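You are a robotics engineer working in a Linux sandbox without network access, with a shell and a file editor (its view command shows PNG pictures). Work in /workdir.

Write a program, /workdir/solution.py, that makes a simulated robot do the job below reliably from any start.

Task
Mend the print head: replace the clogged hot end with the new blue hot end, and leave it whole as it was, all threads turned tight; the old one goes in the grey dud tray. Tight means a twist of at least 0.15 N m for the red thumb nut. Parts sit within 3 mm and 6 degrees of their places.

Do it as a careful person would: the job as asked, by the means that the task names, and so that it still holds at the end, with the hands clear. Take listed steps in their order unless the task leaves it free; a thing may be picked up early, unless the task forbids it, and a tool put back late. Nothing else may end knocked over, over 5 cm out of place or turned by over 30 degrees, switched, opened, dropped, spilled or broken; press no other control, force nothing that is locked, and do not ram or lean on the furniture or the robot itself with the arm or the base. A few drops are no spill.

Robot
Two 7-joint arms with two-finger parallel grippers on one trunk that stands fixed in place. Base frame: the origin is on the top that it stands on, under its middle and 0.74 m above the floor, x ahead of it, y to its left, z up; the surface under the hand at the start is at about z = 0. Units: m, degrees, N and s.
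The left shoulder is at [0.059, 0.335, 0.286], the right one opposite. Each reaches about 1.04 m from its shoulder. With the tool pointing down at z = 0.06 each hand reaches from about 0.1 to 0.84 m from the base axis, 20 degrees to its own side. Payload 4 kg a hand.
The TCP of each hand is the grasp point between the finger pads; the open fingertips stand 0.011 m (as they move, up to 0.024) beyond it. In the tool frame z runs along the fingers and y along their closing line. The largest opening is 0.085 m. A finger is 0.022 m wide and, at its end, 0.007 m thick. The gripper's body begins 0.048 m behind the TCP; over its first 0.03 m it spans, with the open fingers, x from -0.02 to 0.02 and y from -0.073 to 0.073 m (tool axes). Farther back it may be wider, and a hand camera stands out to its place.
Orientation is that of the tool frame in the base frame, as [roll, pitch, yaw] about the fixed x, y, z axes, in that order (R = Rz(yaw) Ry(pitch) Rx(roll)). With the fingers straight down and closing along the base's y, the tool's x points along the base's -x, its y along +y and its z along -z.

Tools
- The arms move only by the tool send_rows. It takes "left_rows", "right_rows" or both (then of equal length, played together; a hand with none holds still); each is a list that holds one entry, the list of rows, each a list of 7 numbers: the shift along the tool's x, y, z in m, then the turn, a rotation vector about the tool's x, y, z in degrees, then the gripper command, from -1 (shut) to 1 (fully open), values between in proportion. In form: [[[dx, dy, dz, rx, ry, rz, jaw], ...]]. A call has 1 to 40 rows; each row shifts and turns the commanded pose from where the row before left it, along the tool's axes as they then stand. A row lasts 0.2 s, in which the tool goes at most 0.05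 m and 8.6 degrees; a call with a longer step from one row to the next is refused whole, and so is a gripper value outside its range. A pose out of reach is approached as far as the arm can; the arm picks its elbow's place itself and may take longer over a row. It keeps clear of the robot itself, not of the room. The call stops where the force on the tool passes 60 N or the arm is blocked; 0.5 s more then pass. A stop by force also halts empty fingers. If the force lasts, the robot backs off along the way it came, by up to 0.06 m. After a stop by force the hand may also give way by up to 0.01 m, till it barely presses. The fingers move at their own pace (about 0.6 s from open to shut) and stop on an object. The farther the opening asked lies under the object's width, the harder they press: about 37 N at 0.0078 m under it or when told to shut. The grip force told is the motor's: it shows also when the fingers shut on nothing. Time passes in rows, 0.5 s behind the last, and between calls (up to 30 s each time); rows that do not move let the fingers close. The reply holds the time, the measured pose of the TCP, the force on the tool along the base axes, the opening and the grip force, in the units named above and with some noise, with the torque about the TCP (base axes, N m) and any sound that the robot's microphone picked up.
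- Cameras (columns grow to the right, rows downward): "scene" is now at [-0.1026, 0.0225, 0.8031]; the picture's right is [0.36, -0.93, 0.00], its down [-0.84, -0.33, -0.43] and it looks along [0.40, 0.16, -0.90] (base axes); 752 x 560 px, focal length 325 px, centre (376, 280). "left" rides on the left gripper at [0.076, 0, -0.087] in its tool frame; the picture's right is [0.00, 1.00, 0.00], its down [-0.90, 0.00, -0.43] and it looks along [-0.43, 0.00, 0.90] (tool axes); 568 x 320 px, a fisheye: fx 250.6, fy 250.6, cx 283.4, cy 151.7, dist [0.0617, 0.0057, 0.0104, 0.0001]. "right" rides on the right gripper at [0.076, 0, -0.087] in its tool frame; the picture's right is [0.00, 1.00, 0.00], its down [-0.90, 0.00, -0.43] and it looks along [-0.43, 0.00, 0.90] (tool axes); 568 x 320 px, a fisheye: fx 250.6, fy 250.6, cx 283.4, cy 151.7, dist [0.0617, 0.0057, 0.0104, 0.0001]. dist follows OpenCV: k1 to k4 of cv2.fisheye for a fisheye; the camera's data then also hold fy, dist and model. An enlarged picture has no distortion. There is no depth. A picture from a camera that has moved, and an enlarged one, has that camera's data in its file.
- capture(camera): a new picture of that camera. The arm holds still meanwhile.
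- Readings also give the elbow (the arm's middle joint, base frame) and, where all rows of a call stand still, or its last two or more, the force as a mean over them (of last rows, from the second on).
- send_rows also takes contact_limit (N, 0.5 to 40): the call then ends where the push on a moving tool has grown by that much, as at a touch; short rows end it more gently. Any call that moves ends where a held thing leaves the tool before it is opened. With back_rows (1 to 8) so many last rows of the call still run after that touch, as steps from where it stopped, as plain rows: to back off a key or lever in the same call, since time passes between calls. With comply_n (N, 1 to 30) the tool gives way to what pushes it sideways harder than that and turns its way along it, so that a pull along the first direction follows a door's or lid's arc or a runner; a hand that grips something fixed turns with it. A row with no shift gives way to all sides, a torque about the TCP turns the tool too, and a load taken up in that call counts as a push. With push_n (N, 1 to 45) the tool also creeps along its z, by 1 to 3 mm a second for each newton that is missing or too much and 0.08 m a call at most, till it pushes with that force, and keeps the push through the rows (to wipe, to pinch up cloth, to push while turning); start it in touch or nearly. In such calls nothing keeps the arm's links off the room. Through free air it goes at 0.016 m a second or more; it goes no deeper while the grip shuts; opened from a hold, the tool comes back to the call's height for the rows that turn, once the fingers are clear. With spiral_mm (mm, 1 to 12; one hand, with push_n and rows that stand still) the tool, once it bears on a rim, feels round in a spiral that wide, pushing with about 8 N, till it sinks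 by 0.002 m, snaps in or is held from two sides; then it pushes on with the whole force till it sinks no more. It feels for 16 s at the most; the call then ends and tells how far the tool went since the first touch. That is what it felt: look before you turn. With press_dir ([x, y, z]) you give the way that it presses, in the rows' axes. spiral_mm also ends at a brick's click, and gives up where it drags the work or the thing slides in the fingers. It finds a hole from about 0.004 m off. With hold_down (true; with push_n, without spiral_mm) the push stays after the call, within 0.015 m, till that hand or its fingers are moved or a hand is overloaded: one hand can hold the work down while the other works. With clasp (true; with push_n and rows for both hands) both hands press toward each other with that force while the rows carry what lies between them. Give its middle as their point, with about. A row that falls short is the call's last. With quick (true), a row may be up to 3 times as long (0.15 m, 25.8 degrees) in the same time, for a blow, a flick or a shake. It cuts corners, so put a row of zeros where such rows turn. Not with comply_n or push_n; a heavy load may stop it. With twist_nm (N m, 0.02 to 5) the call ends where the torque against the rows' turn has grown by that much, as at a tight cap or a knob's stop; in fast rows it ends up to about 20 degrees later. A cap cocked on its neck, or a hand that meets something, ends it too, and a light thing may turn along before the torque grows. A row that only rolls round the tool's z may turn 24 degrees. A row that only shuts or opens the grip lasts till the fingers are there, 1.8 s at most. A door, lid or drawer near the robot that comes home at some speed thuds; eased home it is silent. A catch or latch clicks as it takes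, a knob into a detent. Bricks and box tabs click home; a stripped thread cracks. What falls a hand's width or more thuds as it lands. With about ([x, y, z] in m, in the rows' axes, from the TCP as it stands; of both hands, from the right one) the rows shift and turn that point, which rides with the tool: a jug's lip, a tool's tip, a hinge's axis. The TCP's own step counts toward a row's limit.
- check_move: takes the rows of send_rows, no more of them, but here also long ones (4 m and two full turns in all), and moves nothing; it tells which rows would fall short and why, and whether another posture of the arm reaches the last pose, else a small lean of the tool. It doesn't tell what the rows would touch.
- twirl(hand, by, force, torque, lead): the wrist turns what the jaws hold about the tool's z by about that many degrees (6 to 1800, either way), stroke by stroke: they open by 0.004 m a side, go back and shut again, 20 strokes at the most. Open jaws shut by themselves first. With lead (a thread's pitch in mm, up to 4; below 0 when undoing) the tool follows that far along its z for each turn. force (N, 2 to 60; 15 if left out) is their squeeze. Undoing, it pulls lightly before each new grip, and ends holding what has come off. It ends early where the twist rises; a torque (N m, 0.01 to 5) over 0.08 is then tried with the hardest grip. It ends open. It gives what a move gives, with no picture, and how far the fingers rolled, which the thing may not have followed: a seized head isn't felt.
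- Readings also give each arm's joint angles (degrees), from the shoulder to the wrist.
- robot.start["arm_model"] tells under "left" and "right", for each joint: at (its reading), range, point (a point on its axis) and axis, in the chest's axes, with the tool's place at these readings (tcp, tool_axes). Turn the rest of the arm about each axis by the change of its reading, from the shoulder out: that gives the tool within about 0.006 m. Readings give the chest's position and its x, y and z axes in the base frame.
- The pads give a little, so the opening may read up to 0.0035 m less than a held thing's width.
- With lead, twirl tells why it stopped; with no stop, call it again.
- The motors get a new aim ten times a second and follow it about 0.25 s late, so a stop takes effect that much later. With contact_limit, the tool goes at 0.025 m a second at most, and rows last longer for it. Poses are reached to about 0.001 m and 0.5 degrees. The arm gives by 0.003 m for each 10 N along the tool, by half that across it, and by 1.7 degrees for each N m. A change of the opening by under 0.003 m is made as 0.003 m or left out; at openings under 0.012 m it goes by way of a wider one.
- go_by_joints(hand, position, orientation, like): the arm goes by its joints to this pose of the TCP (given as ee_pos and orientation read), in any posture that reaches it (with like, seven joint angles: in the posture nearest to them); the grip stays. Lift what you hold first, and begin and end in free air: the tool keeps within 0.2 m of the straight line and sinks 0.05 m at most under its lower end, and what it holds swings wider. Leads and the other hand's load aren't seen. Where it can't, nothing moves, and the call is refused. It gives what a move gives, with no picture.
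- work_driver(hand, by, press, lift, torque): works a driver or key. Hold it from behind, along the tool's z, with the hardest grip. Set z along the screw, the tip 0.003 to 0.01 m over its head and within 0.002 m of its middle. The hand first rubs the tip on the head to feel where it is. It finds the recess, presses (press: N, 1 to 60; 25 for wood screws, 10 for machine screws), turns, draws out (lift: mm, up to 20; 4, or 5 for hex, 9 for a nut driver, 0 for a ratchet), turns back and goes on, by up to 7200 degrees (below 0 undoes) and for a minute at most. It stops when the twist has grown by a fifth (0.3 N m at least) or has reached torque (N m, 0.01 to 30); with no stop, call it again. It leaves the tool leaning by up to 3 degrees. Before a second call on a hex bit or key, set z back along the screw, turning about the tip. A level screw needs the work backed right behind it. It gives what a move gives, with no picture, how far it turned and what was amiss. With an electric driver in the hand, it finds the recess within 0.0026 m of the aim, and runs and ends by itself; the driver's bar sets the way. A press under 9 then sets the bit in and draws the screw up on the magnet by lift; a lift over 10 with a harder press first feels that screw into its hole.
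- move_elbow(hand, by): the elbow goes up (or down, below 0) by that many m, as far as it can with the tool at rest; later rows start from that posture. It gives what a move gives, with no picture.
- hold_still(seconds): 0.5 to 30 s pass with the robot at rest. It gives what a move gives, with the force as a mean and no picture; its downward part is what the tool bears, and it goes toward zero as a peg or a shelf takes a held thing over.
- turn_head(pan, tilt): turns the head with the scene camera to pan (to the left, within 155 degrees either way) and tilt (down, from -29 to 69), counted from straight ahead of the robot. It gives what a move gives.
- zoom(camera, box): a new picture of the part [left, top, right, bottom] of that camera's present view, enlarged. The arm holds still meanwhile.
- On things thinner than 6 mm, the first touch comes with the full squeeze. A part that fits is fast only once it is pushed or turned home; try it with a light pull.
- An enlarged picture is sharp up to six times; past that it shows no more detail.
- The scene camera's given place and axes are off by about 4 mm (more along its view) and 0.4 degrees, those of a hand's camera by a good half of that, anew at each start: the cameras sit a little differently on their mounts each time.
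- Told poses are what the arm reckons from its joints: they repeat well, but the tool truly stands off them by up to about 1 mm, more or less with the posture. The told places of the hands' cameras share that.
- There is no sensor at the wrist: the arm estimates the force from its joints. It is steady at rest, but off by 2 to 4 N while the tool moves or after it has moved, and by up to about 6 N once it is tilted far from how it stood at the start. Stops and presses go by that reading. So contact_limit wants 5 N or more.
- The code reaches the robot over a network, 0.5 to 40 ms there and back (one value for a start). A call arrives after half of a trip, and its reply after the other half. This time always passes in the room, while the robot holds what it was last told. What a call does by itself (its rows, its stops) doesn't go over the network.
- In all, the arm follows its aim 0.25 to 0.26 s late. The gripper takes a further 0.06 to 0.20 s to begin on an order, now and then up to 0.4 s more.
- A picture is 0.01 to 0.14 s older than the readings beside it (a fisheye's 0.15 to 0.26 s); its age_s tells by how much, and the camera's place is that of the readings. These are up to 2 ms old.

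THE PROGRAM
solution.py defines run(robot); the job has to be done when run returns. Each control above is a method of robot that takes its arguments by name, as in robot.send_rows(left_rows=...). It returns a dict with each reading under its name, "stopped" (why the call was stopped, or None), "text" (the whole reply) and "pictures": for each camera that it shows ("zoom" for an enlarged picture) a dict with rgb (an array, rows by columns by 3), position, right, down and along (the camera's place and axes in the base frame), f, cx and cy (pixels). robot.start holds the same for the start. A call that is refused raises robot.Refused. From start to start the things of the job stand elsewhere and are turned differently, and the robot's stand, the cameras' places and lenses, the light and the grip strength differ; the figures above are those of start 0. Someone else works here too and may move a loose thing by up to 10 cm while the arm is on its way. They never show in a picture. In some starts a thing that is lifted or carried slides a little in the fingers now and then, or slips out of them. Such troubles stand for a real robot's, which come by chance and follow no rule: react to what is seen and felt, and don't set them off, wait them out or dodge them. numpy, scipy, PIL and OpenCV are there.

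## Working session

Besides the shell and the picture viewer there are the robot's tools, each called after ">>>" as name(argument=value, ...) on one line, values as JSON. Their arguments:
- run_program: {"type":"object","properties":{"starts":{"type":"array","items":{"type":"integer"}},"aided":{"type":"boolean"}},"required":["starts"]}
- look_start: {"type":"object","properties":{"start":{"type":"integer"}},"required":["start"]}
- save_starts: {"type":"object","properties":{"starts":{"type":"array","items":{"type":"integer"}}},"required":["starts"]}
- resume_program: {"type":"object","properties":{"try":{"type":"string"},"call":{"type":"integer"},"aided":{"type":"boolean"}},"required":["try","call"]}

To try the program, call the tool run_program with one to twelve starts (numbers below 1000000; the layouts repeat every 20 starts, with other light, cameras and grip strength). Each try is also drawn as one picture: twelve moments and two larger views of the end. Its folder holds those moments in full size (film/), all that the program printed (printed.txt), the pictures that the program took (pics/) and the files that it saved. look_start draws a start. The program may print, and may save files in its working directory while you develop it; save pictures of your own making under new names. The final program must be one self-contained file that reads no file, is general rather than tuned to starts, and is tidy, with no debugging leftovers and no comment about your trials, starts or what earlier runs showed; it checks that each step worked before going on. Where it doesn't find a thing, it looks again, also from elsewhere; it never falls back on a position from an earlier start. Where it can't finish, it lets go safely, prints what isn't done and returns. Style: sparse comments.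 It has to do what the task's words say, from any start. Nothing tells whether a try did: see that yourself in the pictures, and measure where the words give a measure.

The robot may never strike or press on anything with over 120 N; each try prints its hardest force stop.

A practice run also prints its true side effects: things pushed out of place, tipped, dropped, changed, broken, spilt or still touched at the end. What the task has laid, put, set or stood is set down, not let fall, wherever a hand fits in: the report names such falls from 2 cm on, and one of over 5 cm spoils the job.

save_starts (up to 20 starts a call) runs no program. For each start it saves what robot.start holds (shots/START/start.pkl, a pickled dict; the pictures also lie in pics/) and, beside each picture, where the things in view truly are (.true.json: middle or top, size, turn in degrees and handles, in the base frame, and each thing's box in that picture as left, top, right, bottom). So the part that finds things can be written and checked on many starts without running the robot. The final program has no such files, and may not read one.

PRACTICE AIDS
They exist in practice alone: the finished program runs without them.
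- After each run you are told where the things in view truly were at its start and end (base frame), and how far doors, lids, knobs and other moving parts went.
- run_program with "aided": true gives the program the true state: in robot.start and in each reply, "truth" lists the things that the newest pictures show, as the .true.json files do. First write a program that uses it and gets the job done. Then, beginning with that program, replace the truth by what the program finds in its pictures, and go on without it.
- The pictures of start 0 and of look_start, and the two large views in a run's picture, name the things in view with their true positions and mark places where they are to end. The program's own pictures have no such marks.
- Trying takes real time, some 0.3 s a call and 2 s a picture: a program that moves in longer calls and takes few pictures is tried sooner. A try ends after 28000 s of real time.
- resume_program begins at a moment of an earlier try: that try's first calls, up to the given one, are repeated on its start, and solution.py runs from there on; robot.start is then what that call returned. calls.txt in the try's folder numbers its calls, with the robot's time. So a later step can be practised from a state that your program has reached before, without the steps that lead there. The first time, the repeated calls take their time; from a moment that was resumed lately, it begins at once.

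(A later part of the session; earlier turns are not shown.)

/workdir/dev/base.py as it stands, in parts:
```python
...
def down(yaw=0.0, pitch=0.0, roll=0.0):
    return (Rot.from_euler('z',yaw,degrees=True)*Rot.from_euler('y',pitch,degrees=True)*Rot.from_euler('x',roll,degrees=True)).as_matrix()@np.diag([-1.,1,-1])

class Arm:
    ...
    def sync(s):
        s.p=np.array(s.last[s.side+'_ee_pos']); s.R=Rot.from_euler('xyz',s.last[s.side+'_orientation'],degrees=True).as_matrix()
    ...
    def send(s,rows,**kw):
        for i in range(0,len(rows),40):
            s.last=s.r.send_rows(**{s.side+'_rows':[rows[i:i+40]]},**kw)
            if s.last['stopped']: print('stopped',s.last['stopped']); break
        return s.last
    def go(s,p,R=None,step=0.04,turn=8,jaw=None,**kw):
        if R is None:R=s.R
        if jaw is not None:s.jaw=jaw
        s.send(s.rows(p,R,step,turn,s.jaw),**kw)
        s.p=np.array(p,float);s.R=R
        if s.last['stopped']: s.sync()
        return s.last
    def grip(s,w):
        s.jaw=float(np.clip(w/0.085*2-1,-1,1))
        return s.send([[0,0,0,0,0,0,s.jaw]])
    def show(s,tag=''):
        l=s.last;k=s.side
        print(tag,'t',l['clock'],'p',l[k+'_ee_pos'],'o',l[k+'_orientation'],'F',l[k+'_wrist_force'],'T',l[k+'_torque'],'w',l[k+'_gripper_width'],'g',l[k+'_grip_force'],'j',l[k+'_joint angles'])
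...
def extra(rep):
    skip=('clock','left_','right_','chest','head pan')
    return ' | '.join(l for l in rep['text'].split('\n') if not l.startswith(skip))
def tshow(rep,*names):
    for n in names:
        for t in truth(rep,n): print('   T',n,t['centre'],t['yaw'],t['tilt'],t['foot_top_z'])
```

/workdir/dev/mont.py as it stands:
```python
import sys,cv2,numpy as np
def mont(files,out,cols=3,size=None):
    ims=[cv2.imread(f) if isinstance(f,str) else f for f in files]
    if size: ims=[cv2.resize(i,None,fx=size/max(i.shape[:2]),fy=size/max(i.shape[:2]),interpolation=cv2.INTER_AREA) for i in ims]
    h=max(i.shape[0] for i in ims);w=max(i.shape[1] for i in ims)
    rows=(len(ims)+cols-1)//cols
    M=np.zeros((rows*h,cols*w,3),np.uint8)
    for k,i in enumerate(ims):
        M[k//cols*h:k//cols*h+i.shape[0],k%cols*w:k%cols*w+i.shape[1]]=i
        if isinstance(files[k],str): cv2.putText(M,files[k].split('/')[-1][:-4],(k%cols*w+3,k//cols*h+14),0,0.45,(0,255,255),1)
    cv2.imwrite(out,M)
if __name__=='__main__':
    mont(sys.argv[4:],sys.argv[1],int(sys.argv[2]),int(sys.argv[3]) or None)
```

View /tmp/m.png

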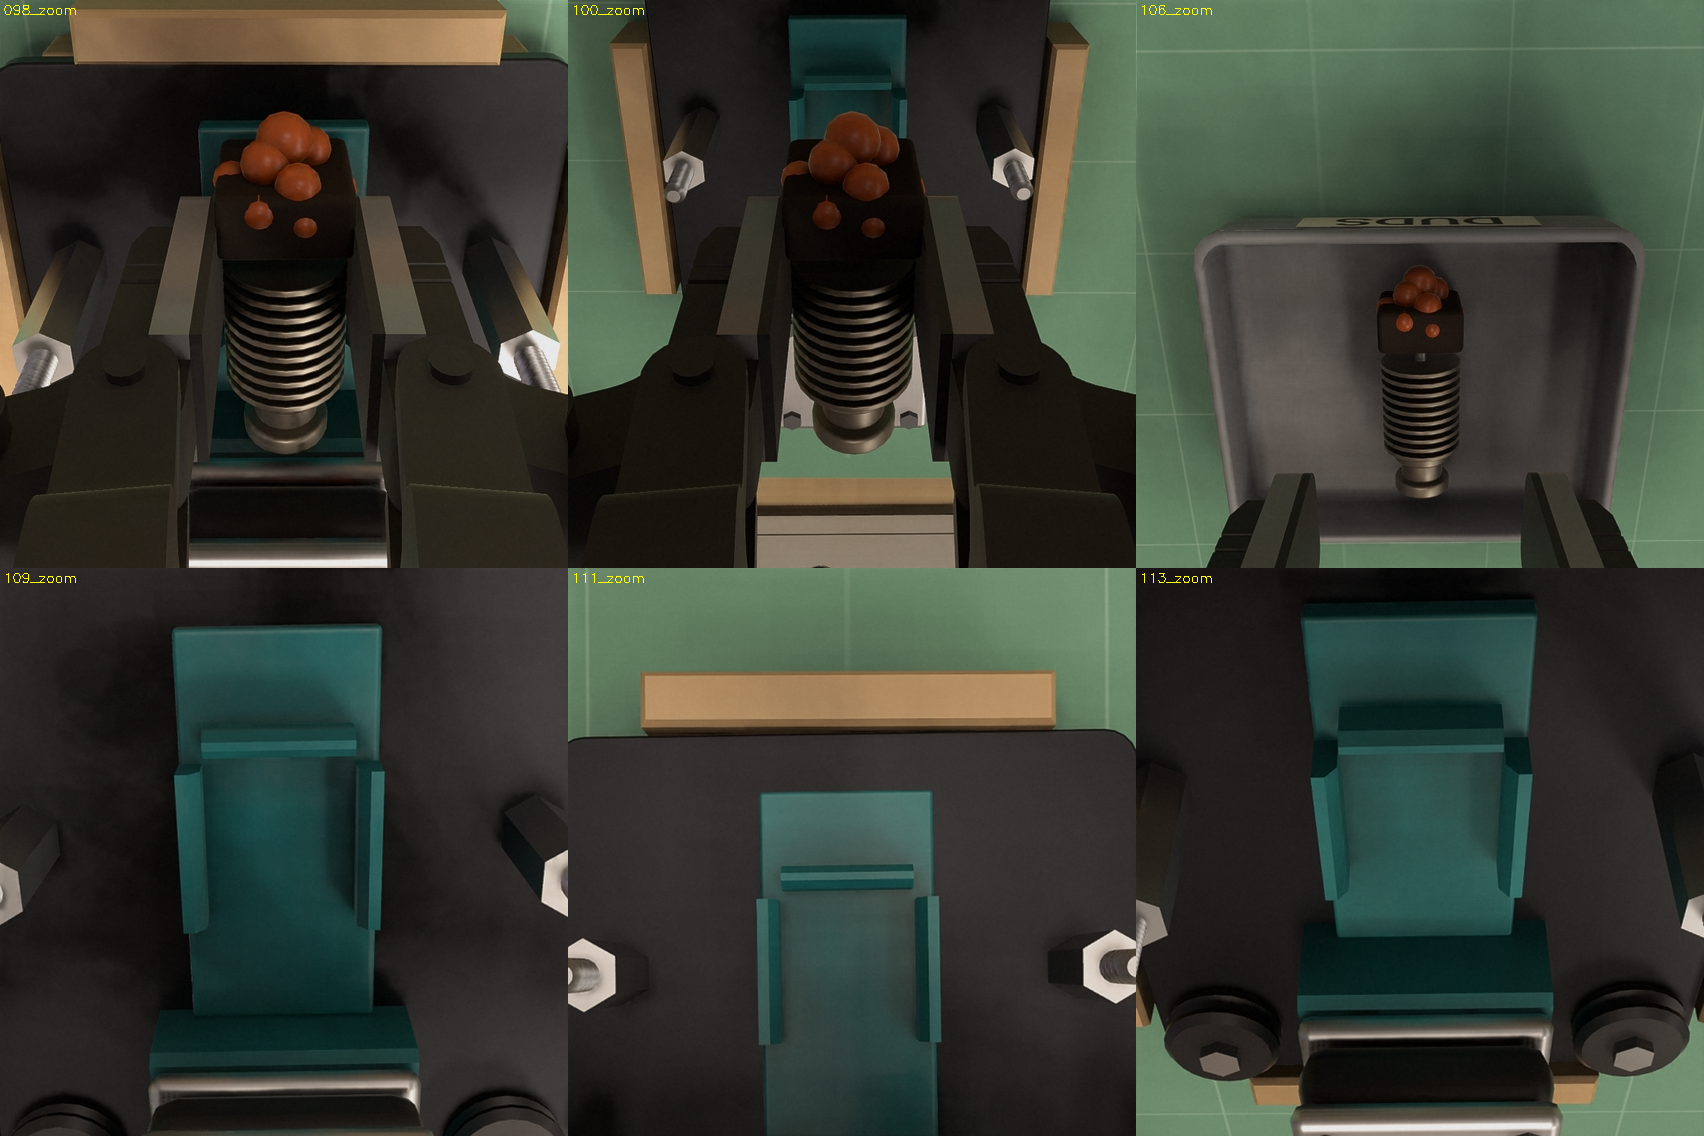

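View /tmp/m2.png

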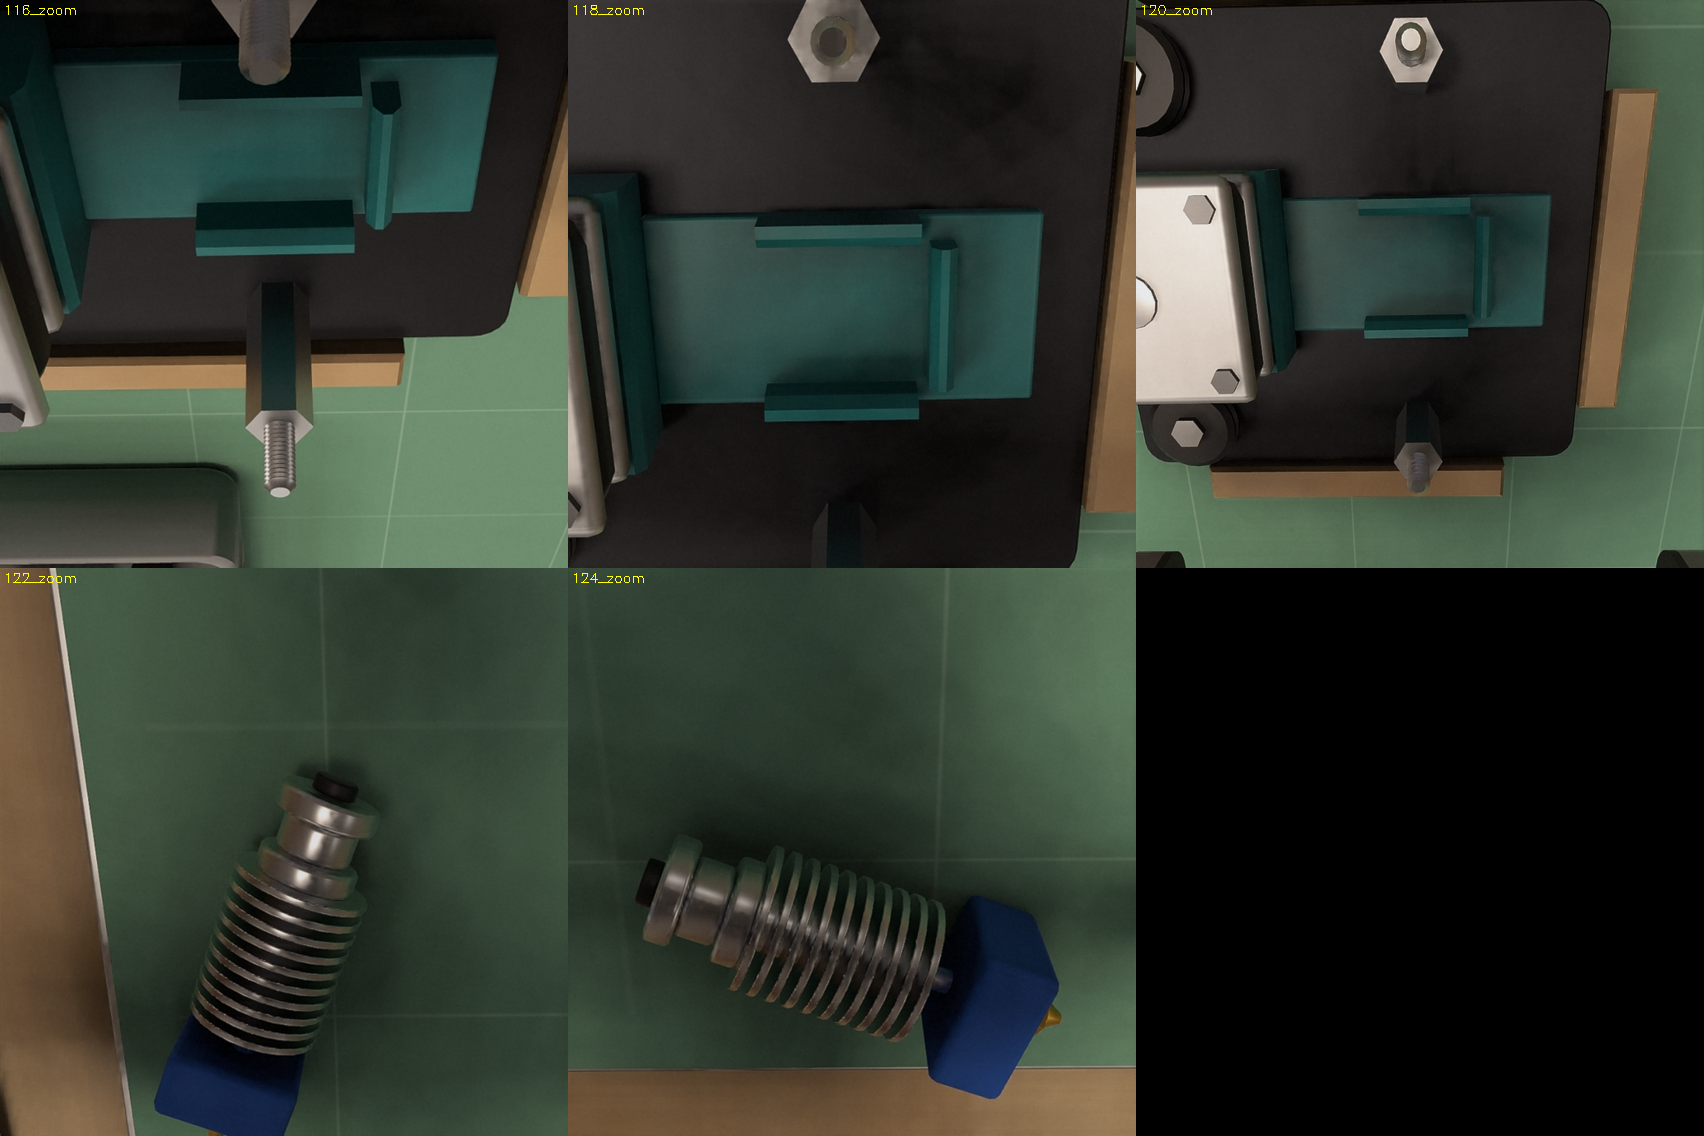

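```bash
cd /workdir; cat > dev/tri.py <<'E'
import json,numpy as np,cv2
from scipy.spatial.transform import Rotation as Rot
from scipy.optimize import least_squares
np.set_printoptions(precision=2,suppress=True,linewidth=200)
def cam(f):
    return json.load(open('/workdir/runs/'+f+'_zoom.json'))
def pose(c,e):
    R=np.array([c['right'],c['down'],c['along']]).T
    return np.array(c['position'])+R@e[:3], R@Rot.from_rotvec(e[3:]).as_matrix()
def proj(c,e,P):
    p,R=pose(c,e);q=(np.array(P)-p)@R
    return np.array([c['cx'],c['cy']])+c['f']*q[:2]/q[2]
A='002_start0/pics/'
N1=[0.33,-0.01,0.074];N2=[0.33,0.07,0.074]
obs=[(A+'011',N1,97,502),(A+'011',N2,470.5,499.5),(A+'013',N1,674.5-568,222),(A+'013',N2,1031-568,221.5),(A+'015',N1,1513-1136,291.5),
(A+'018',N1,292,777-568),(A+'018',N2,288,1058.5-568),(A+'020',N1,644-568,951-568),(A+'020',N2,1053-568,950-568)]
r=least_squares(lambda e:np.concatenate([proj(cam(f),e,P)-[u,v] for f,P,u,v in obs]+[e[:3]/0.004,e[3:]/0.005]),np.zeros(6))
E=r.x
def tri(*o):
    r=least_squares(lambda P:np.concatenate([proj(cam(f),E,P)-[u,v] for f,u,v in o]),[0.33,0.03,0.04])
    return (r.x-[0.33,0.03,0])*1000, np.abs(r.fun).max()
def back(f,u,v,z):
    c=cam(f);p,R=pose(c,E);d=R@[(u-c['cx'])/c['f'],(v-c['cy'])/c['f'],1]
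    return (p+d*(z/1000-p[2])/d[2]-[0.33,0.03,0])*1000
if __name__=='__main__':
    print(E[:3]*1000,np.degrees(E[3:]),r.fun)
    B='007_start0/pics/';C='006_start0/pics/';D='005_start0/pics/'
    print('cradle front corner -y',tri((B+'109',173,629-568),(B+'111',761-568,793-568),(B+'113',1302-1136,618-568),(B+'118',1043-568,213),(B+'120',1551-1136,196)))
    print('cradle front corner +y',tri((B+'109',381,628-568),(B+'111',932-568,792-568),(B+'113',1537-1136,615-568),(B+'118',1031-568,397),(B+'120',1543-1136,326)))
    print('wall -y front top outer',tri((B+'109',175,775-568),(B+'111',757-568,899-568),(B+'113',1311-1136,778-568),(B+'116',361,96),(B+'118',921-568,224)))
    print('wall -y back top outer',tri((B+'109',184,933-568),(B+'111',759-568,1044-568),(B+'113',1326-1136,899-568),(B+'116',179,100),(B+'118',755-568,227)))
    print('wall +y front top outer',tri((B+'109',384,772-568),(B+'111',939-568,896-568),(B+'113',1532-1136,774-568),(B+'116',354,252),(B+'118',918-568,419)))
    print('wall +y top inner',tri((B+'109',372,772-568),(B+'111',929-568,896-568),(B+'116',354,244),(B+'118',918-568,409)))
    print('rib top -y',tri((B+'109',202,748-568),(B+'111',781-568,875-568),(B+'113',1338-1136,750-568),(B+'116',386,114),(B+'118',945-568,250)))
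    print('rib sides',back(B+'111',781-568,866-568,34),back(B+'111',781-568,890-568,30))
    print('stud +y tip',tri((B+'116',280,492),(C+'090',1594-1136,307),(C+'088',1047-568,324),(C+'092',291,940-568)))
    print('stud -y tip',tri((B+'118',832-568,42),(B+'120',1411-1136,40),(C+'090',1239-1136,313)))
    print('hex +y corner',tri((B+'116',313,427),(C+'092',312,895-568),(C+'090',1581-1136,286),(B+'111',1115-568,930-568)))
    print('plate corner',tri((D+'060',44,810-568),(D+'062',642-568,730-568),(D+'064',1159-1136,838-568)),tri((D+'060',64,950-568),(D+'062',644-568,865-568),(D+'064',1198-1136,941-568)))
    print('plate corner',tri((D+'060',521,808-568),(D+'062',1067-568,726-568),(D+'064',1676-1136,834-568)),tri((D+'060',502,947-568),(D+'062',1066-568,860-568),(D+'064',1643-1136,939-568)))
    print('fan corner',tri((D+'060',206,824-568),(D+'062',786-568,722-568),(D+'064',1335-1136,874-568)),tri((D+'060',359,822-568),(D+'062',923-568,720-568),(D+'064',1497-1136,873-568)))
    print('duct tip',tri((D+'060',188,690-568),(D+'062',777-568,649-568),(D+'064',1310-1136,700-568)),tri((D+'060',219,690-568),(D+'062',801-568,649-568),(D+'064',1342-1136,700-568)))
    print('duct root',tri((D+'060',169,806-568),(D+'062',754-568,728-568),(D+'064',1293-1136,831-568)))
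    print('motor centre',tri((D+'060',286,1109-568),(D+'062',859-568,1030-568),(D+'064',1420-1136,1062-568)))
    print('motor edge',back(D+'062',766-568,1030-568,64),back(D+'062',951-568,1030-568,64),back(D+'062',859-568,934-568,64),back(D+'062',859-568,1116-568,64))
    print('plate',back(D+'062',668-568,700-568,26),back(D+'062',1039-568,700-568,26),back(D+'062',700-568,663-568,26),back(D+'062',700-568,1076-568,26))
    print('fence',tri((D+'060',124,623-568),(D+'062',726-568,623-568)),tri((D+'060',28,755-568),(D+'062',631-568,726-568)))
    for v in (719,733,752,778,794,808,921,925):pass
    print('hot end along x', [back(C+'090',1416-1136,v,z)[0].round(1) for v,z in ((191,52),(245,52),(255,52),(362,52),(378,49),(401,49),(418,49),(426,45))])
    print('block y',back(C+'090',1370-1136,215,52),back(C+'090',1459-1136,215,52))
    print('new',[back(B+'124',u-568,v-568,21) for u,v in ((645,882),(668,890),(703,903),(735,912),(757,918),(925,971),(1060,1018))])
E
python3 dev/tri.py
```

```text
[-2.2   5.27  1.81] [1.02 0.6  0.04] [ 1.37 -4.38  4.59 -3.38 -1.77 -2.38 -2.22 -0.81  0.29  1.37 -3.9   4.52 -6.03  3.46  2.76 -0.26  4.91  0.3  -0.55  1.32  0.45  3.58  2.11  0.13]
cradle front corner -y (array([-30.05, -16.04,  28.96]), np.float64(4.691906567373053))
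cradle front corner +y (array([-30.32,  13.73,  28.79]), np.float64(5.889955365140395))
wall -y front top outer (array([-10.9 , -15.91,  37.59]), np.float64(4.154126272941198))
wall -y back top outer (array([ 12.98, -15.46,  37.53]), np.float64(4.370152167790621))
wall +y front top outer (array([-11.43,  14.09,  37.29]), np.float64(4.223899072257268))
wall +y top inner (array([-11.36,  12.4 ,  37.44]), np.float64(3.86930472536028))
rib top -y (array([-14.67, -12.02,  36.47]), np.float64(4.348295525611093))
rib sides [-16.44 -12.47  34.  ] [-12.76 -12.67  30.  ]
stud +y tip (array([-0.31, 38.66, 65.57]), np.float64(5.014898803304902))
stud -y tip (array([  1.49, -40.6 ,  61.28]), np.float64(5.395732490457647))
hex +y corner (array([-5.49, 38.72, 53.12]), np.float64(6.11698563942025))
plate corner (array([-14.93, -50.21,  58.66]), np.float64(2.5880868442047813)) (array([ 16.41, -50.32,  57.11]), np.float64(3.709801292054067))
plate corner (array([-15.82,  48.3 ,  58.29]), np.float64(5.912238567959037)) (array([15.39, 49.48, 57.12]), np.float64(2.7183822363402896))
fan corner (array([-14.27, -16.18,  67.97]), np.float64(3.105281231938932)) (array([-14.73,  13.49,  68.08]), np.float64(5.102655664505278))
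duct tip (array([-37.55, -20.28,  48.52]), np.float64(4.34256417628049)) (array([-37.58, -14.36,  48.5 ]), np.float64(4.4488169179767))
duct root (array([-15.7 , -24.69,  57.44]), np.float64(3.895862061698665))
motor centre (array([53.4 ,  0.14, 66.2 ]), np.float64(2.0049552257266328))
motor edge [ 53.66 -20.18  64.  ] [53.76 21.32 64.  ] [32.21  0.65 64.  ] [72.91  0.64 64.  ]
plate [-31.29 -51.61  26.  ] [-31.69  52.58  26.  ] [-41.73 -42.72  26.  ] [ 73.56 -42.37  26.  ]
fence (array([-50.6 , -35.42,  32.29]), np.float64(3.5405747856905236)) (array([-22.82, -61.11,  30.87]), np.float64(2.4552938118986276))
hot end along x [np.float64(-28.4), np.float64(-15.3), np.float64(-12.8), np.float64(13.2), np.float64(17.3), np.float64(22.9), np.float64(27.1), np.float64(29.7)]
block y [-22.56 -11.98  52.  ] [-22.6    9.68  52.  ]
new [array([ 118.25, -142.89,   21.  ]), array([ 119.53, -139.72,   21.  ]), array([ 121.64, -134.84,   21.  ]), array([ 123.13, -130.31,   21.  ]), array([ 124.13, -127.16,   21.  ]), array([ 133.19, -102.44,   21.  ]), array([141.66, -81.46,  21.  ])]
```

```bash
cd /workdir; python3 - <<'E'
s=open('dev/base.py').read()
s=s.replace("""    def grip(s,w):""","""    def fine(s,p,R=None,**kw):
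        if R is None:R=s.R
        s.go(p,R,**kw)
        for i in range(2):
            s.sync()
            if np.linalg.norm(s.p-p)<0.0003 and np.linalg.norm(Rot.from_matrix(s.R.T@R).as_rotvec(degrees=True))<0.2: break
            s.go(p,R)
        s.p=np.array(p,float);s.R=R
    def zoom(s,box):
        s.last=s.r.hold_still(seconds=0.5)
        return s.r.zoom(camera=s.side,box=box)
    def grip(s,w):""")
open('dev/base.py','w').write(s)
E
cat > dev/e7.py <<'E'
import time
def run(robot):
    L=Arm(robot,'left');R=Arm(robot,'right')
    h=np.radians(248);c=np.array([0.458,-0.082])-0.006*np.array([np.cos(h),np.sin(h)])
    R.go([0.44,-0.08,0.12],down(0));R.go([*c,0.10],down(-112),jaw=0.0)
    R.zoom([190,60,380,250])
    R.fine([*c,0.07]);R.zoom([200,90,370,260])
    R.fine([*c,0.042],step=0.01);R.show('at')
    R.zoom([200,110,370,280])
    R.grip(0);R.show('grip')
    R.go([*c,0.10],step=0.01)
    r=R.zoom([200,110,370,280]);tshow(r,'new blue hot end')
    R.fine([0.320,0.03,0.10],down(0));R.show('over')
    r=R.zoom([190,40,380,230]);tshow(r,'new blue hot end','print head carriage')
    R.fine([0.320,0.03,0.075],step=0.01)
    R.go([0.320,0.03,0.058],step=0.001,contact_limit=5);R.show('set')
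    r=R.zoom([200,110,370,280]);tshow(r,'new blue hot end')
    R.grip(0.036)
    R.go([0.33,0.03,0.10],step=0.01)
    r=R.zoom([200,60,370,230]);tshow(r,'new blue hot end','print head carriage')
    R.go([0.279,-0.2,0.10],down(-90),jaw=0.05)
    r=R.zoom([180,20,390,230]);tshow(r,'orange fan shroud')
    R.fine([0.279,-0.2,0.052],step=0.01);R.show('at')
    R.grip(0);R.show('grip')
    R.go([0.279,-0.2,0.13],step=0.02)
    R.fine([0.33,0.03,0.13]);
    r=R.zoom([180,40,390,280]);tshow(r,'orange fan shroud','print head carriage')
    R.fine([0.33,0.03,0.10],step=0.01)
    r=R.zoom([180,70,390,280])
    R.go([0.33,0.03,0.078],step=0.001,contact_limit=5);R.show('set')
    r=R.zoom([180,70,390,280]);tshow(r,'orange fan shroud')
    R.grip(0.045)
    R.go([0.33,0.03,0.12],step=0.01)
    r=R.zoom([180,20,390,230]);tshow(r,'orange fan shroud')
    R.go([0.251,-0.07,0.12]);R.fine([0.251,-0.07,0.07],jaw=-0.1)
    r=R.zoom([220,100,350,230])
    R.fine([0.251,-0.07,0.040],step=0.01);R.grip(0);R.show('grip')
    R.go([0.251,-0.07,0.12],step=0.02)
    R.fine([0.33,-0.01,0.12])
    r=R.zoom([220,110,350,240]);tshow(r,'red thumb nut')
    R.fine([0.33,-0.01,0.10],step=0.01)
    r=R.zoom([220,110,350,240]);tshow(r,'red thumb nut')
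    R.go([0.33,-0.01,0.085],step=0.001,contact_limit=5);R.show('set')
    r=R.zoom([220,110,350,240]);tshow(r,'red thumb nut')
    for i in range(6):
        t=time.time()
        R.last=robot.twirl(hand='right',by=1800,force=15,lead=0.8,torque=0.25)
        R.show(extra(R.last));print(time.time()-t)
        r=R.zoom([220,110,350,240]); tshow(r,'red thumb nut')
        if 'stopped' in extra(R.last) or R.last['stopped']: break
E
cat dev/base.py dev/e7.py > solution.py
```

```text
(no output)
```

>>> resume_program(try="007_start0", call=106, aided=true)

```text
start 0: the program ran to its end; ended at 826 s after 99 calls; force stops 0; side effects: none; picture: runs/008_start0/film.png
truly, at the start (base frame, m): new blue hot end middle [0.458, -0.082, 0.021], turned 158.0 degrees; orange fan shroud middle [0.319, 0.03, 0.054], turned -90.0 degrees; red thumb nut middle [0.33, 0.07, 0.065], turned -90.0 degrees; red thumb nut middle [0.33, -0.01, 0.065], turned -90.0 degrees; clogged hot end middle [0.326, 0.03, 0.041], turned -90.0 degrees; dud tray top [0.385, 0.205, 0.014], turned -90.0 degrees; print head carriage middle [0.346, 0.03, 0.044], turned -90.0 degrees; print head leaflet middle [0.611, 0.032, 0.133], turned -89.0 degrees; grey dud tray middle [0.385, 0.205, 0.023], turned -90.0 degrees; print head board middle [0.35, 0.03, 0.015], turned -90.0 degrees
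truly, at the end (base frame, m): new blue hot end middle [0.326, 0.031, 0.041], turned -91.0 degrees; orange fan shroud middle [0.318, 0.031, 0.054], turned -90.0 degrees; red thumb nut middle [0.251, -0.13, 0.019], turned -102.0 degrees; red thumb nut middle [0.33, -0.01, 0.065], turned 30.0 degrees; clogged hot end middle [0.386, 0.205, 0.025], turned -90.0 degrees; dud tray top [0.385, 0.205, 0.014], turned -90.0 degrees; print head carriage middle [0.346, 0.03, 0.044], turned -90.0 degrees; print head board middle [0.35, 0.03, 0.015], turned -90.0 degrees; grey dud tray middle [0.385, 0.205, 0.023], turned -90.0 degrees; print head leaflet middle [0.611, 0.032, 0.133], turned -89.0 degrees
0.02] w 0.0235 g 36.6 j [10.2, 51.8, -66.1, 108.0, 55.9, 60.4, -10.4]
   T red thumb nut [0.251, -0.13, 0.019] -102.0 0 [0.01, 0.027]
   T red thumb nut [0.33, -0.01, 0.07] 81.0 0 [0.062, 0.079]
fingers rolled: 980.0 | strokes: 6 t 678.0 p [0.3292, -0.0103, 0.0891] o [180.0, 0.1, -169.9] F [0.8, -1.5, -0.8] T [0.23, -0.06, 0.01] w 0.0351 g 0.1 j [87.7, 43.2, 58.7, 111.0, -46.6, 53.5, -175.4]
159.37490320205688
   T red thumb nut [0.251, -0.13, 0.019] -102.0 0 [0.01, 0.027]
   T red thumb nut [0.33, -0.011, 0.068] 168.0 0 [0.06, 0.077]
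fingers rolled: 900.0 | strokes: 6 t 750.0 p [0.3291, -0.0105, 0.0888] o [179.8, 0.6, -170.3] F [1.6, 0.5, -0.6] T [-0.14, 0.4, 0.09] w 0.0343 g 0.0 j [88.0, 43.0, 58.8, 111.6, -47.0, 52.7, -175.3]
170.56219696998596
   T red thumb nut [0.251, -0.13, 0.019] -102.0 0 [0.01, 0.027]
   T red thumb nut [0.33, -0.011, 0.066] -13.0 0 [0.058, 0.075]
fingers rolled: 310.0 | strokes: 4 | stopped: the twist at the wrist rose to the torque asked for t 788.6 p [0.3296, -0.0104, 0.0886] o [-179.7, 0.0, -64.7] F [2.9, 0.2, -0.6] T [-0.1, 0.39, 0.02] w 0.0343 g 0.0 j [68.7, 33.3, 27.1, 110.6, -22.3, 41.0, -93.2]
64.21232318878174
   T red thumb nut [0.251, -0.13, 0.019] -102.0 0 [0.01, 0.027]
   T red thumb nut [0.33, -0.01, 0.065] 47.0 0 [0.057, 0.074]
fingers rolled: 2.0 | strokes: 2 | stopped: the twist at the wrist rose to the torque asked for t 800.8 p [0.3299, -0.0106, 0.0885] o [-179.8, 0.1, -71.5] F [1.5, -1.3, 0.2] T [0.3, 0.23, -0.08] w 0.0343 g 0.0 j [69.8, 33.7, 28.9, 110.5, -23.7, 41.5, -98.5]
17.366820812225342
   T red thumb nut [0.251, -0.13, 0.019] -102.0 0 [0.01, 0.027]
   T red thumb nut [0.33, -0.01, 0.065] 41.0 0 [0.057, 0.074]
fingers rolled: 1.0 | strokes: 2 | stopped: the twist at the wrist rose to the torque asked for t 813.1 p [0.3296, -0.0108, 0.0882] o [180.0, 0.0, -77.4] F [0.6, -1.7, 0.0] T [0.07, 0.17, 0.08] w 0.0343 g 0.0 j [70.8, 34.0, 30.3, 110.5, -24.9, 42.0, -103.2]
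20.01644492149353
   T red thumb nut [0.251, -0.13, 0.019] -102.0 0 [0.01, 0.027]
   T red thumb nut [0.33, -0.01, 0.065] 36.0 0 [0.057, 0.074]
fingers rolled: 2.0 | strokes: 2 | stopped: the twist at the wrist rose to the torque asked for t 825.3 p [0.3296, -0.0108, 0.0882] o [-179.9, -0.1, -82.4] F [2.2, -1.2, 0.4] T [0.03, 0.26, 0.06] w 0.0343 g 0.0 j [71.7, 34.3, 31.7, 110.5, -25.8, 42.4, -107.4]
18.434037923812866
   T red thumb nut [0.251, -0.13, 0.019] -102.0 0 [0.01, 0.027]
   T red thumb nut [0.33, -0.01, 0.065] 30.0 0 [0.057, 0.074]
```

```bash
cd /workdir; head -c 3300 runs/008_start0/printed.txt; grep -n twirl runs/008_start0/calls.txt; ls runs/008_start0/pics/*zoom.png | xargs -n1 basename | tr '\n' ' ';  python3 dev/mont.py /tmp/m.png 5 400 $(ls runs/008_start0/pics/*_zoom.png | sed -n 2,16p)
```

```text
at t 545.8 p [0.4603, -0.0759, 0.0414] o [179.8, -0.1, 68.1] F [1.8, -1.1, -0.9] T [0.1, 0.22, 0.01] w 0.0429 g 0.1 j [-1.7, 60.0, -60.9, 99.0, 60.7, 60.4, -13.4]
grip t 547.9 p [0.4603, -0.0764, 0.0419] o [179.8, -0.1, 68.1] F [2.1, -1.1, -0.9] T [0.06, 0.28, 0.02] w 0.0219 g 36.9 j [-1.8, 59.9, -61.0, 99.0, 60.7, 60.4, -13.4]
   T new blue hot end [0.458, -0.082, 0.079] 158.0 0 [0.068, 0.09]
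over t 555.3 p [0.3202, 0.0298, 0.0997] o [-180.0, 0.1, -179.9] F [0.9, -2.9, -2.5] T [0.39, 0.11, 0.18] w 0.0219 g 37.0 j [12.6, 65.3, -82.6, 102.4, 67.1, 78.3, 69.1]
   T new blue hot end [0.326, 0.03, 0.079] -90.0 0 [0.068, 0.09]
   T print head carriage [0.346, 0.03, 0.044] -89.0 0 [0.022, 0.066]
stopped stopped in row 16 (right hand): the force on the tool changed by as much as was asked; the commanded pose now lies on the row's line, as far along as the tool got
set t 562.6 p [0.3198, 0.0299, 0.0621] o [-180.0, -0.4, -179.9] F [0.9, -2.6, 0.6] T [0.22, 0.3, 0.1] w 0.0219 g 36.7 j [13.2, 68.7, -79.6, 103.8, 70.8, 75.3, 67.5]
   T new blue hot end [0.325, 0.03, 0.041] -90.0 0 [0.03, 0.052]
   T new blue hot end [0.325, 0.03, 0.041] -90.0 0 [0.03, 0.052]
   T print head carriage [0.346, 0.03, 0.044] -89.0 0 [0.022, 0.066]
   T orange fan shroud [0.268, -0.2, 0.023] -89.0 0 [0.01, 0.036]
at t 574.1 p [0.2788, -0.2008, 0.0521] o [179.8, 0.0, 90.0] F [2.3, -1.3, 0.3] T [0.08, 0.32, 0.05] w 0.0451 g 0.1 j [-15.4, 47.8, -68.7, 139.6, 71.8, 46.8, -18.7]
grip t 575.5 p [0.2792, -0.2007, 0.0523] o [-179.9, 0.0, 89.6] F [2.1, -1.4, -0.2] T [0.19, 0.32, 0.18] w 0.03 g 36.4 j [-15.6, 47.9, -68.8, 139.3, 71.3, 46.8, -18.4]
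   T orange fan shroud [0.319, 0.03, 0.101] -90.0 0 [0.088, 0.114]
   T print head carriage [0.346, 0.03, 0.044] -89.0 0 [0.022, 0.066]
stopped stopped in row 20 (right hand): the force on the tool changed by as much as was asked; the commanded pose now lies on the row's line, as far along as the tool got
set t 589.1 p [0.33, 0.0298, 0.0833] o [-179.9, 0.0, 90.2] F [1.3, -0.8, 1.6] T [-0.03, 0.16, 0.18] w 0.03 g 37.1 j [16.0, 54.7, -64.6, 102.1, 56.2, 62.4, -11.2]
   T orange fan shroud [0.319, 0.03, 0.054] -90.0 0 [0.041, 0.067]
   T orange fan shroud [0.319, 0.03, 0.054] -90.0 0 [0.041, 0.067]
grip t 603.0 p [0.2508, -0.0705, 0.0396] o [-179.9, 0.0, 90.1] F [2.1, -0.2, -0.2] T [-0.06, 0.43, -0.03] w 0.0235 g 36.8 j [13.2, 49.1, -60.0, 128.0, 66.5, 45.4, -29.9]
   T red thumb nut [0.251, -0.13, 0.019] -102.0 0 [0.01, 0.027]
   T red thumb nut [0.33, -0.009, 0.1] 82.0 1 [0.091, 0.109]
   T red thumb nut [0.251, -0.13, 0.019] -102.0 0 [0.01, 0.027]
   T red thumb nut [0.331, -0.01, 0.08] 82.0 1 [0.071, 0.088]
stopped stopped in row 12 (right hand): the force on the tool changed by as much as was asked; the commanded pose now lies on the row's line, as far along as the tool got
set t 614.1 p [0.3302, -0.0107, 0.0905] o [179.8, 0.0, 90.2] F [-0.2, -1.6, 1.7] T [0.04, -0.25, 0.02] w 0.0235 g 36.6 j [10.2, 51.8, -66.1, 108.0, 55.9, 60.4, -10.4]
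   T red thumb nut [0.251, -0.13, 0.019] -102.0 0 [0.01, 0.027]
   T red thumb nut [0.33, -0.01, 0.07] 81.0 0 [0.062, 0.079]
fingers rolled: 980.0 | strokes: 6 t 678.0 p [0.3292, -0.0103, 0.0891] o [180.0, 0.1, -169.9] F [0.8, -1.5, -0.8] T [0.23, -0.06, 0.01] w 0.0351 g 0.1 j [87.7, 43.2, 58.7, 111.0, -4614:14 49.1 s twirl
16:16 117.8 s twirl
19:19 187.5 s twirl
21:21 237.6 s twirl
33:33 320.3 s twirl
35:35 388.4 s twirl
37:37 454.7 s twirl
188:188 678.0 s twirl
191:191 750.0 s twirl
194:194 788.6 s twirl
197:197 800.8 s twirl
200:200 813.1 s twirl
203:203 825.3 s twirl
126_zoom.png 130_zoom.png 135_zoom.png 140_zoom.png 144_zoom.png 150_zoom.png 156_zoom.png 160_zoom.png 163_zoom.png 173_zoom.png 179_zoom.png 182_zoom.png 186_zoom.png 191_zoom.png 201_zoom.png 206_zoom.png 209_zoom.png 213_zoom.png 217_zoom.png 221_zoom.png 224_zoom.png 227_zoom.png 230_zoom.png 
```

View /tmp/m.png

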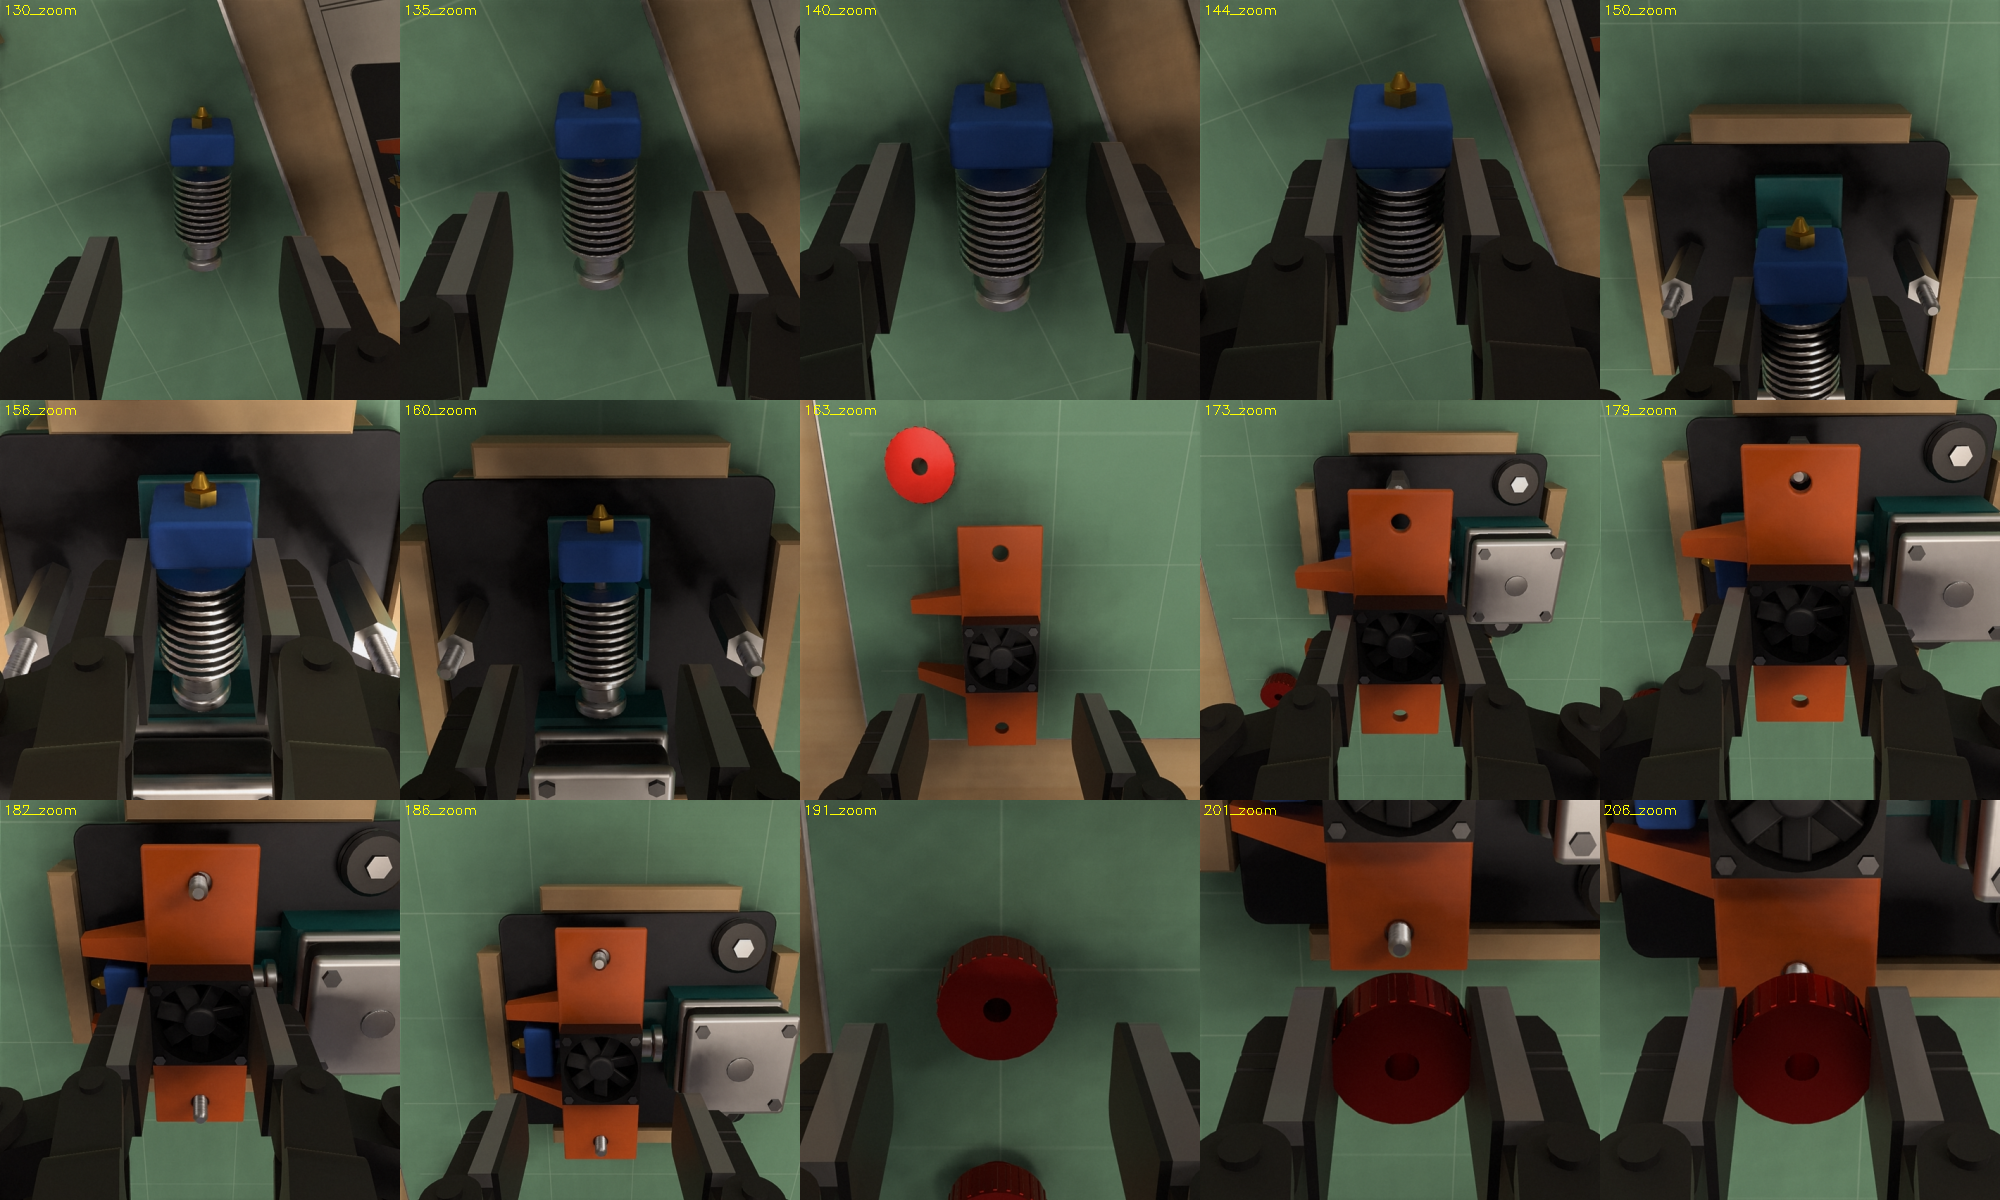

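```bash
cd /workdir; cat > dev/e8.py <<'E'
import time
def run(robot):
    R=Arm(robot,'right');t0=time.time()
    J=lambda w:w/0.085*2-1
    def show(tag):
        l=R.last
        print(f"{tag} real {time.time()-t0:.0f} t {l['clock']} p {l['right_ee_pos']} yaw {l['right_orientation'][2]} F {l['right_wrist_force']} Tz {l['right_torque'][2]} w {l['right_gripper_width']} g {l['right_grip_force']} j {l['right_joint angles'][0]} {l['right_joint angles'][6]} {extra(l)[:110]}")
    def roll(n,jaw,d=24): return [[0,0,0,0,0,d,jaw]]*n
    def still(jaw,dz=0): return [[0,0,dz,0,0,0,jaw]]
    shut=J(0.020);op=J(0.034)
    R.send(roll(6,-1));show('fwd')
    for i in range(6):
        R.send(still(op)+still(op,0.0003)+roll(12,op,-24)+still(op)+still(shut));show('back')
        R.send(roll(12,shut),twist_nm=0.2);show('fwd')
    r=R.zoom([220,110,350,240]); tshow(r,'red thumb nut');show('pic')
    R.send(still(op)+roll(12,op,-24)+still(op)+still(-1));show('back')
    for i in range(14):
        R.send(roll(4,-1,6)+still(-1)*3);show('step')
    r=R.zoom([220,110,350,240]); tshow(r,'red thumb nut');show('pic')
E
cat dev/base.py dev/e8.py > solution.py
```

```text
(no output)
```

>>> resume_program(try="008_start0", call=187, aided=true)

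```text
start 0: the program ran to its end; ended at 703 s after 32 calls; force stops 0; side effects: ph nut1 is still touched; picture: runs/009_start0/film.png
truly, at the start (base frame, m): new blue hot end middle [0.458, -0.082, 0.021], turned 158.0 degrees; orange fan shroud middle [0.319, 0.03, 0.054], turned -90.0 degrees; red thumb nut middle [0.33, 0.07, 0.065], turned -90.0 degrees; red thumb nut middle [0.33, -0.01, 0.065], turned -90.0 degrees; clogged hot end middle [0.326, 0.03, 0.041], turned -90.0 degrees; dud tray top [0.385, 0.205, 0.014], turned -90.0 degrees; print head carriage middle [0.346, 0.03, 0.044], turned -90.0 degrees; print head leaflet middle [0.611, 0.032, 0.133], turned -89.0 degrees; grey dud tray middle [0.385, 0.205, 0.023], turned -90.0 degrees; print head board middle [0.35, 0.03, 0.015], turned -90.0 degrees
truly, at the end (base frame, m): new blue hot end middle [0.326, 0.03, 0.042], turned -91.0 degrees; orange fan shroud middle [0.318, 0.031, 0.055], turned -90.0 degrees; red thumb nut middle [0.251, -0.13, 0.019], turned -102.0 degrees; red thumb nut middle [0.33, -0.01, 0.067], turned -33.0 degrees; clogged hot end middle [0.386, 0.205, 0.025], turned -90.0 degrees; dud tray top [0.385, 0.205, 0.014], turned -90.0 degrees; print head carriage middle [0.346, 0.03, 0.044], turned -90.0 degrees; print head board middle [0.35, 0.03, 0.015], turned -90.0 degrees; grey dud tray middle [0.385, 0.205, 0.023], turned -90.0 degrees; print head leaflet middle [0.611, 0.032, 0.133], turned -89.0 degrees
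 -0.13 w 0.0235 g 36.8 j 7.5 130.2 right joints allow a turn about the tool's z of: [360.0, -40.0]
step real 137 t 680.2 p [0.3301, -0.0102, 0.0857] yaw -136.7 F [1.7, -0.2, -0.3] Tz 0.12 w 0.0235 g 37.4 j 7.3 106.5 right joints allow a turn about the tool's z of: [360.0, -70.0]
step real 143 t 682.1 p [0.3301, -0.0102, 0.0856] yaw -160.8 F [0.2, -0.5, 0.1] Tz -0.08 w 0.0235 g 36.9 j 7.0 83.1 right joints allow a turn about the tool's z of: [360.0, -90.0]
step real 150 t 684.8 p [0.3301, -0.01, 0.0858] yaw 175.4 F [1.2, 0.0, -1.0] Tz 0.02 w 0.0235 g 36.6 j 6.7 60.1 right joints allow a turn about the tool's z of: [360.0, -120.0]
step real 156 t 686.6 p [0.3305, -0.01, 0.0861] yaw 151.2 F [-0.1, -0.5, -0.5] Tz -0.1 w 0.0235 g 36.7 j 6.4 37.2 right joints allow a turn about the tool's z of: [340.0, -140.0]
step real 161 t 688.6 p [0.3306, -0.0099, 0.0864] yaw 127.2 F [2.0, -0.6, -0.8] Tz -0.13 w 0.0235 g 36.9 j 6.5 14.1 right joints allow a turn about the tool's z of: [310.0, -160.0]
step real 167 t 690.5 p [0.3304, -0.0098, 0.0862] yaw 103.3 F [2.3, 0.4, -1.4] Tz 0.05 w 0.0235 g 36.4 j 6.4 -8.8 right joints allow a turn about the tool's z of: [290.0, -190.0]
step real 172 t 692.4 p [0.3303, -0.0096, 0.0862] yaw 79.2 F [0.5, 0.1, 0.2] Tz 0.03 w 0.0235 g 36.8 j 6.5 -31.3 right joints allow a turn about the tool's z of: [270.0, -210.0]
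step real 177 t 694.3 p [0.3304, -0.0097, 0.0862] yaw 55.0 F [1.0, -1.2, -0.3] Tz 0.05 w 0.0235 g 37.0 j 6.8 -54.2 right joints allow a turn about the tool's z of: [240.0, -240.0]
step real 181 t 696.2 p [0.3304, -0.0097, 0.0865] yaw 31.4 F [0.8, -1.2, 1.0] Tz 0.05 w 0.0235 g 37.0 j 7.3 -76.0 right joints allow a turn about the tool's z of: [220.0, -260.0]
step real 188 t 698.1 p [0.3305, -0.0098, 0.0864] yaw 7.3 F [1.2, -1.9, -0.3] Tz 0.04 w 0.0235 g 37.0 j 8.3 -97.7 right joints allow a turn about the tool's z of: [190.0, -280.0]
step real 194 t 700.0 p [0.3306, -0.0101, 0.0864] yaw -16.8 F [2.2, -0.3, -1.3] Tz -0.09 w 0.0235 g 37.0 j 9.2 -119.3 right joints allow a turn about the tool's z of: [170.0, -310.0]
step real 200 t 701.9 p [0.3302, -0.0102, 0.086] yaw -40.6 F [0.2, 0.0, -0.6] Tz 0.03 w 0.0235 g 37.5 j 10.9 -140.3 right joints allow a turn about the tool's z of: [150.0, -330.0]
   T red thumb nut [0.251, -0.13, 0.019] -102.0 0 [0.01, 0.027]
   T red thumb nut [0.33, -0.01, 0.067] -33.0 0 [0.059, 0.076]
pic real 204 t 702.9 p [0.3302, -0.0102, 0.0859] yaw -40.6 F [0.4, 0.2, -0.6] Tz 0.03 w 0.0235 g 36.3 j 10.9 -140.3
```

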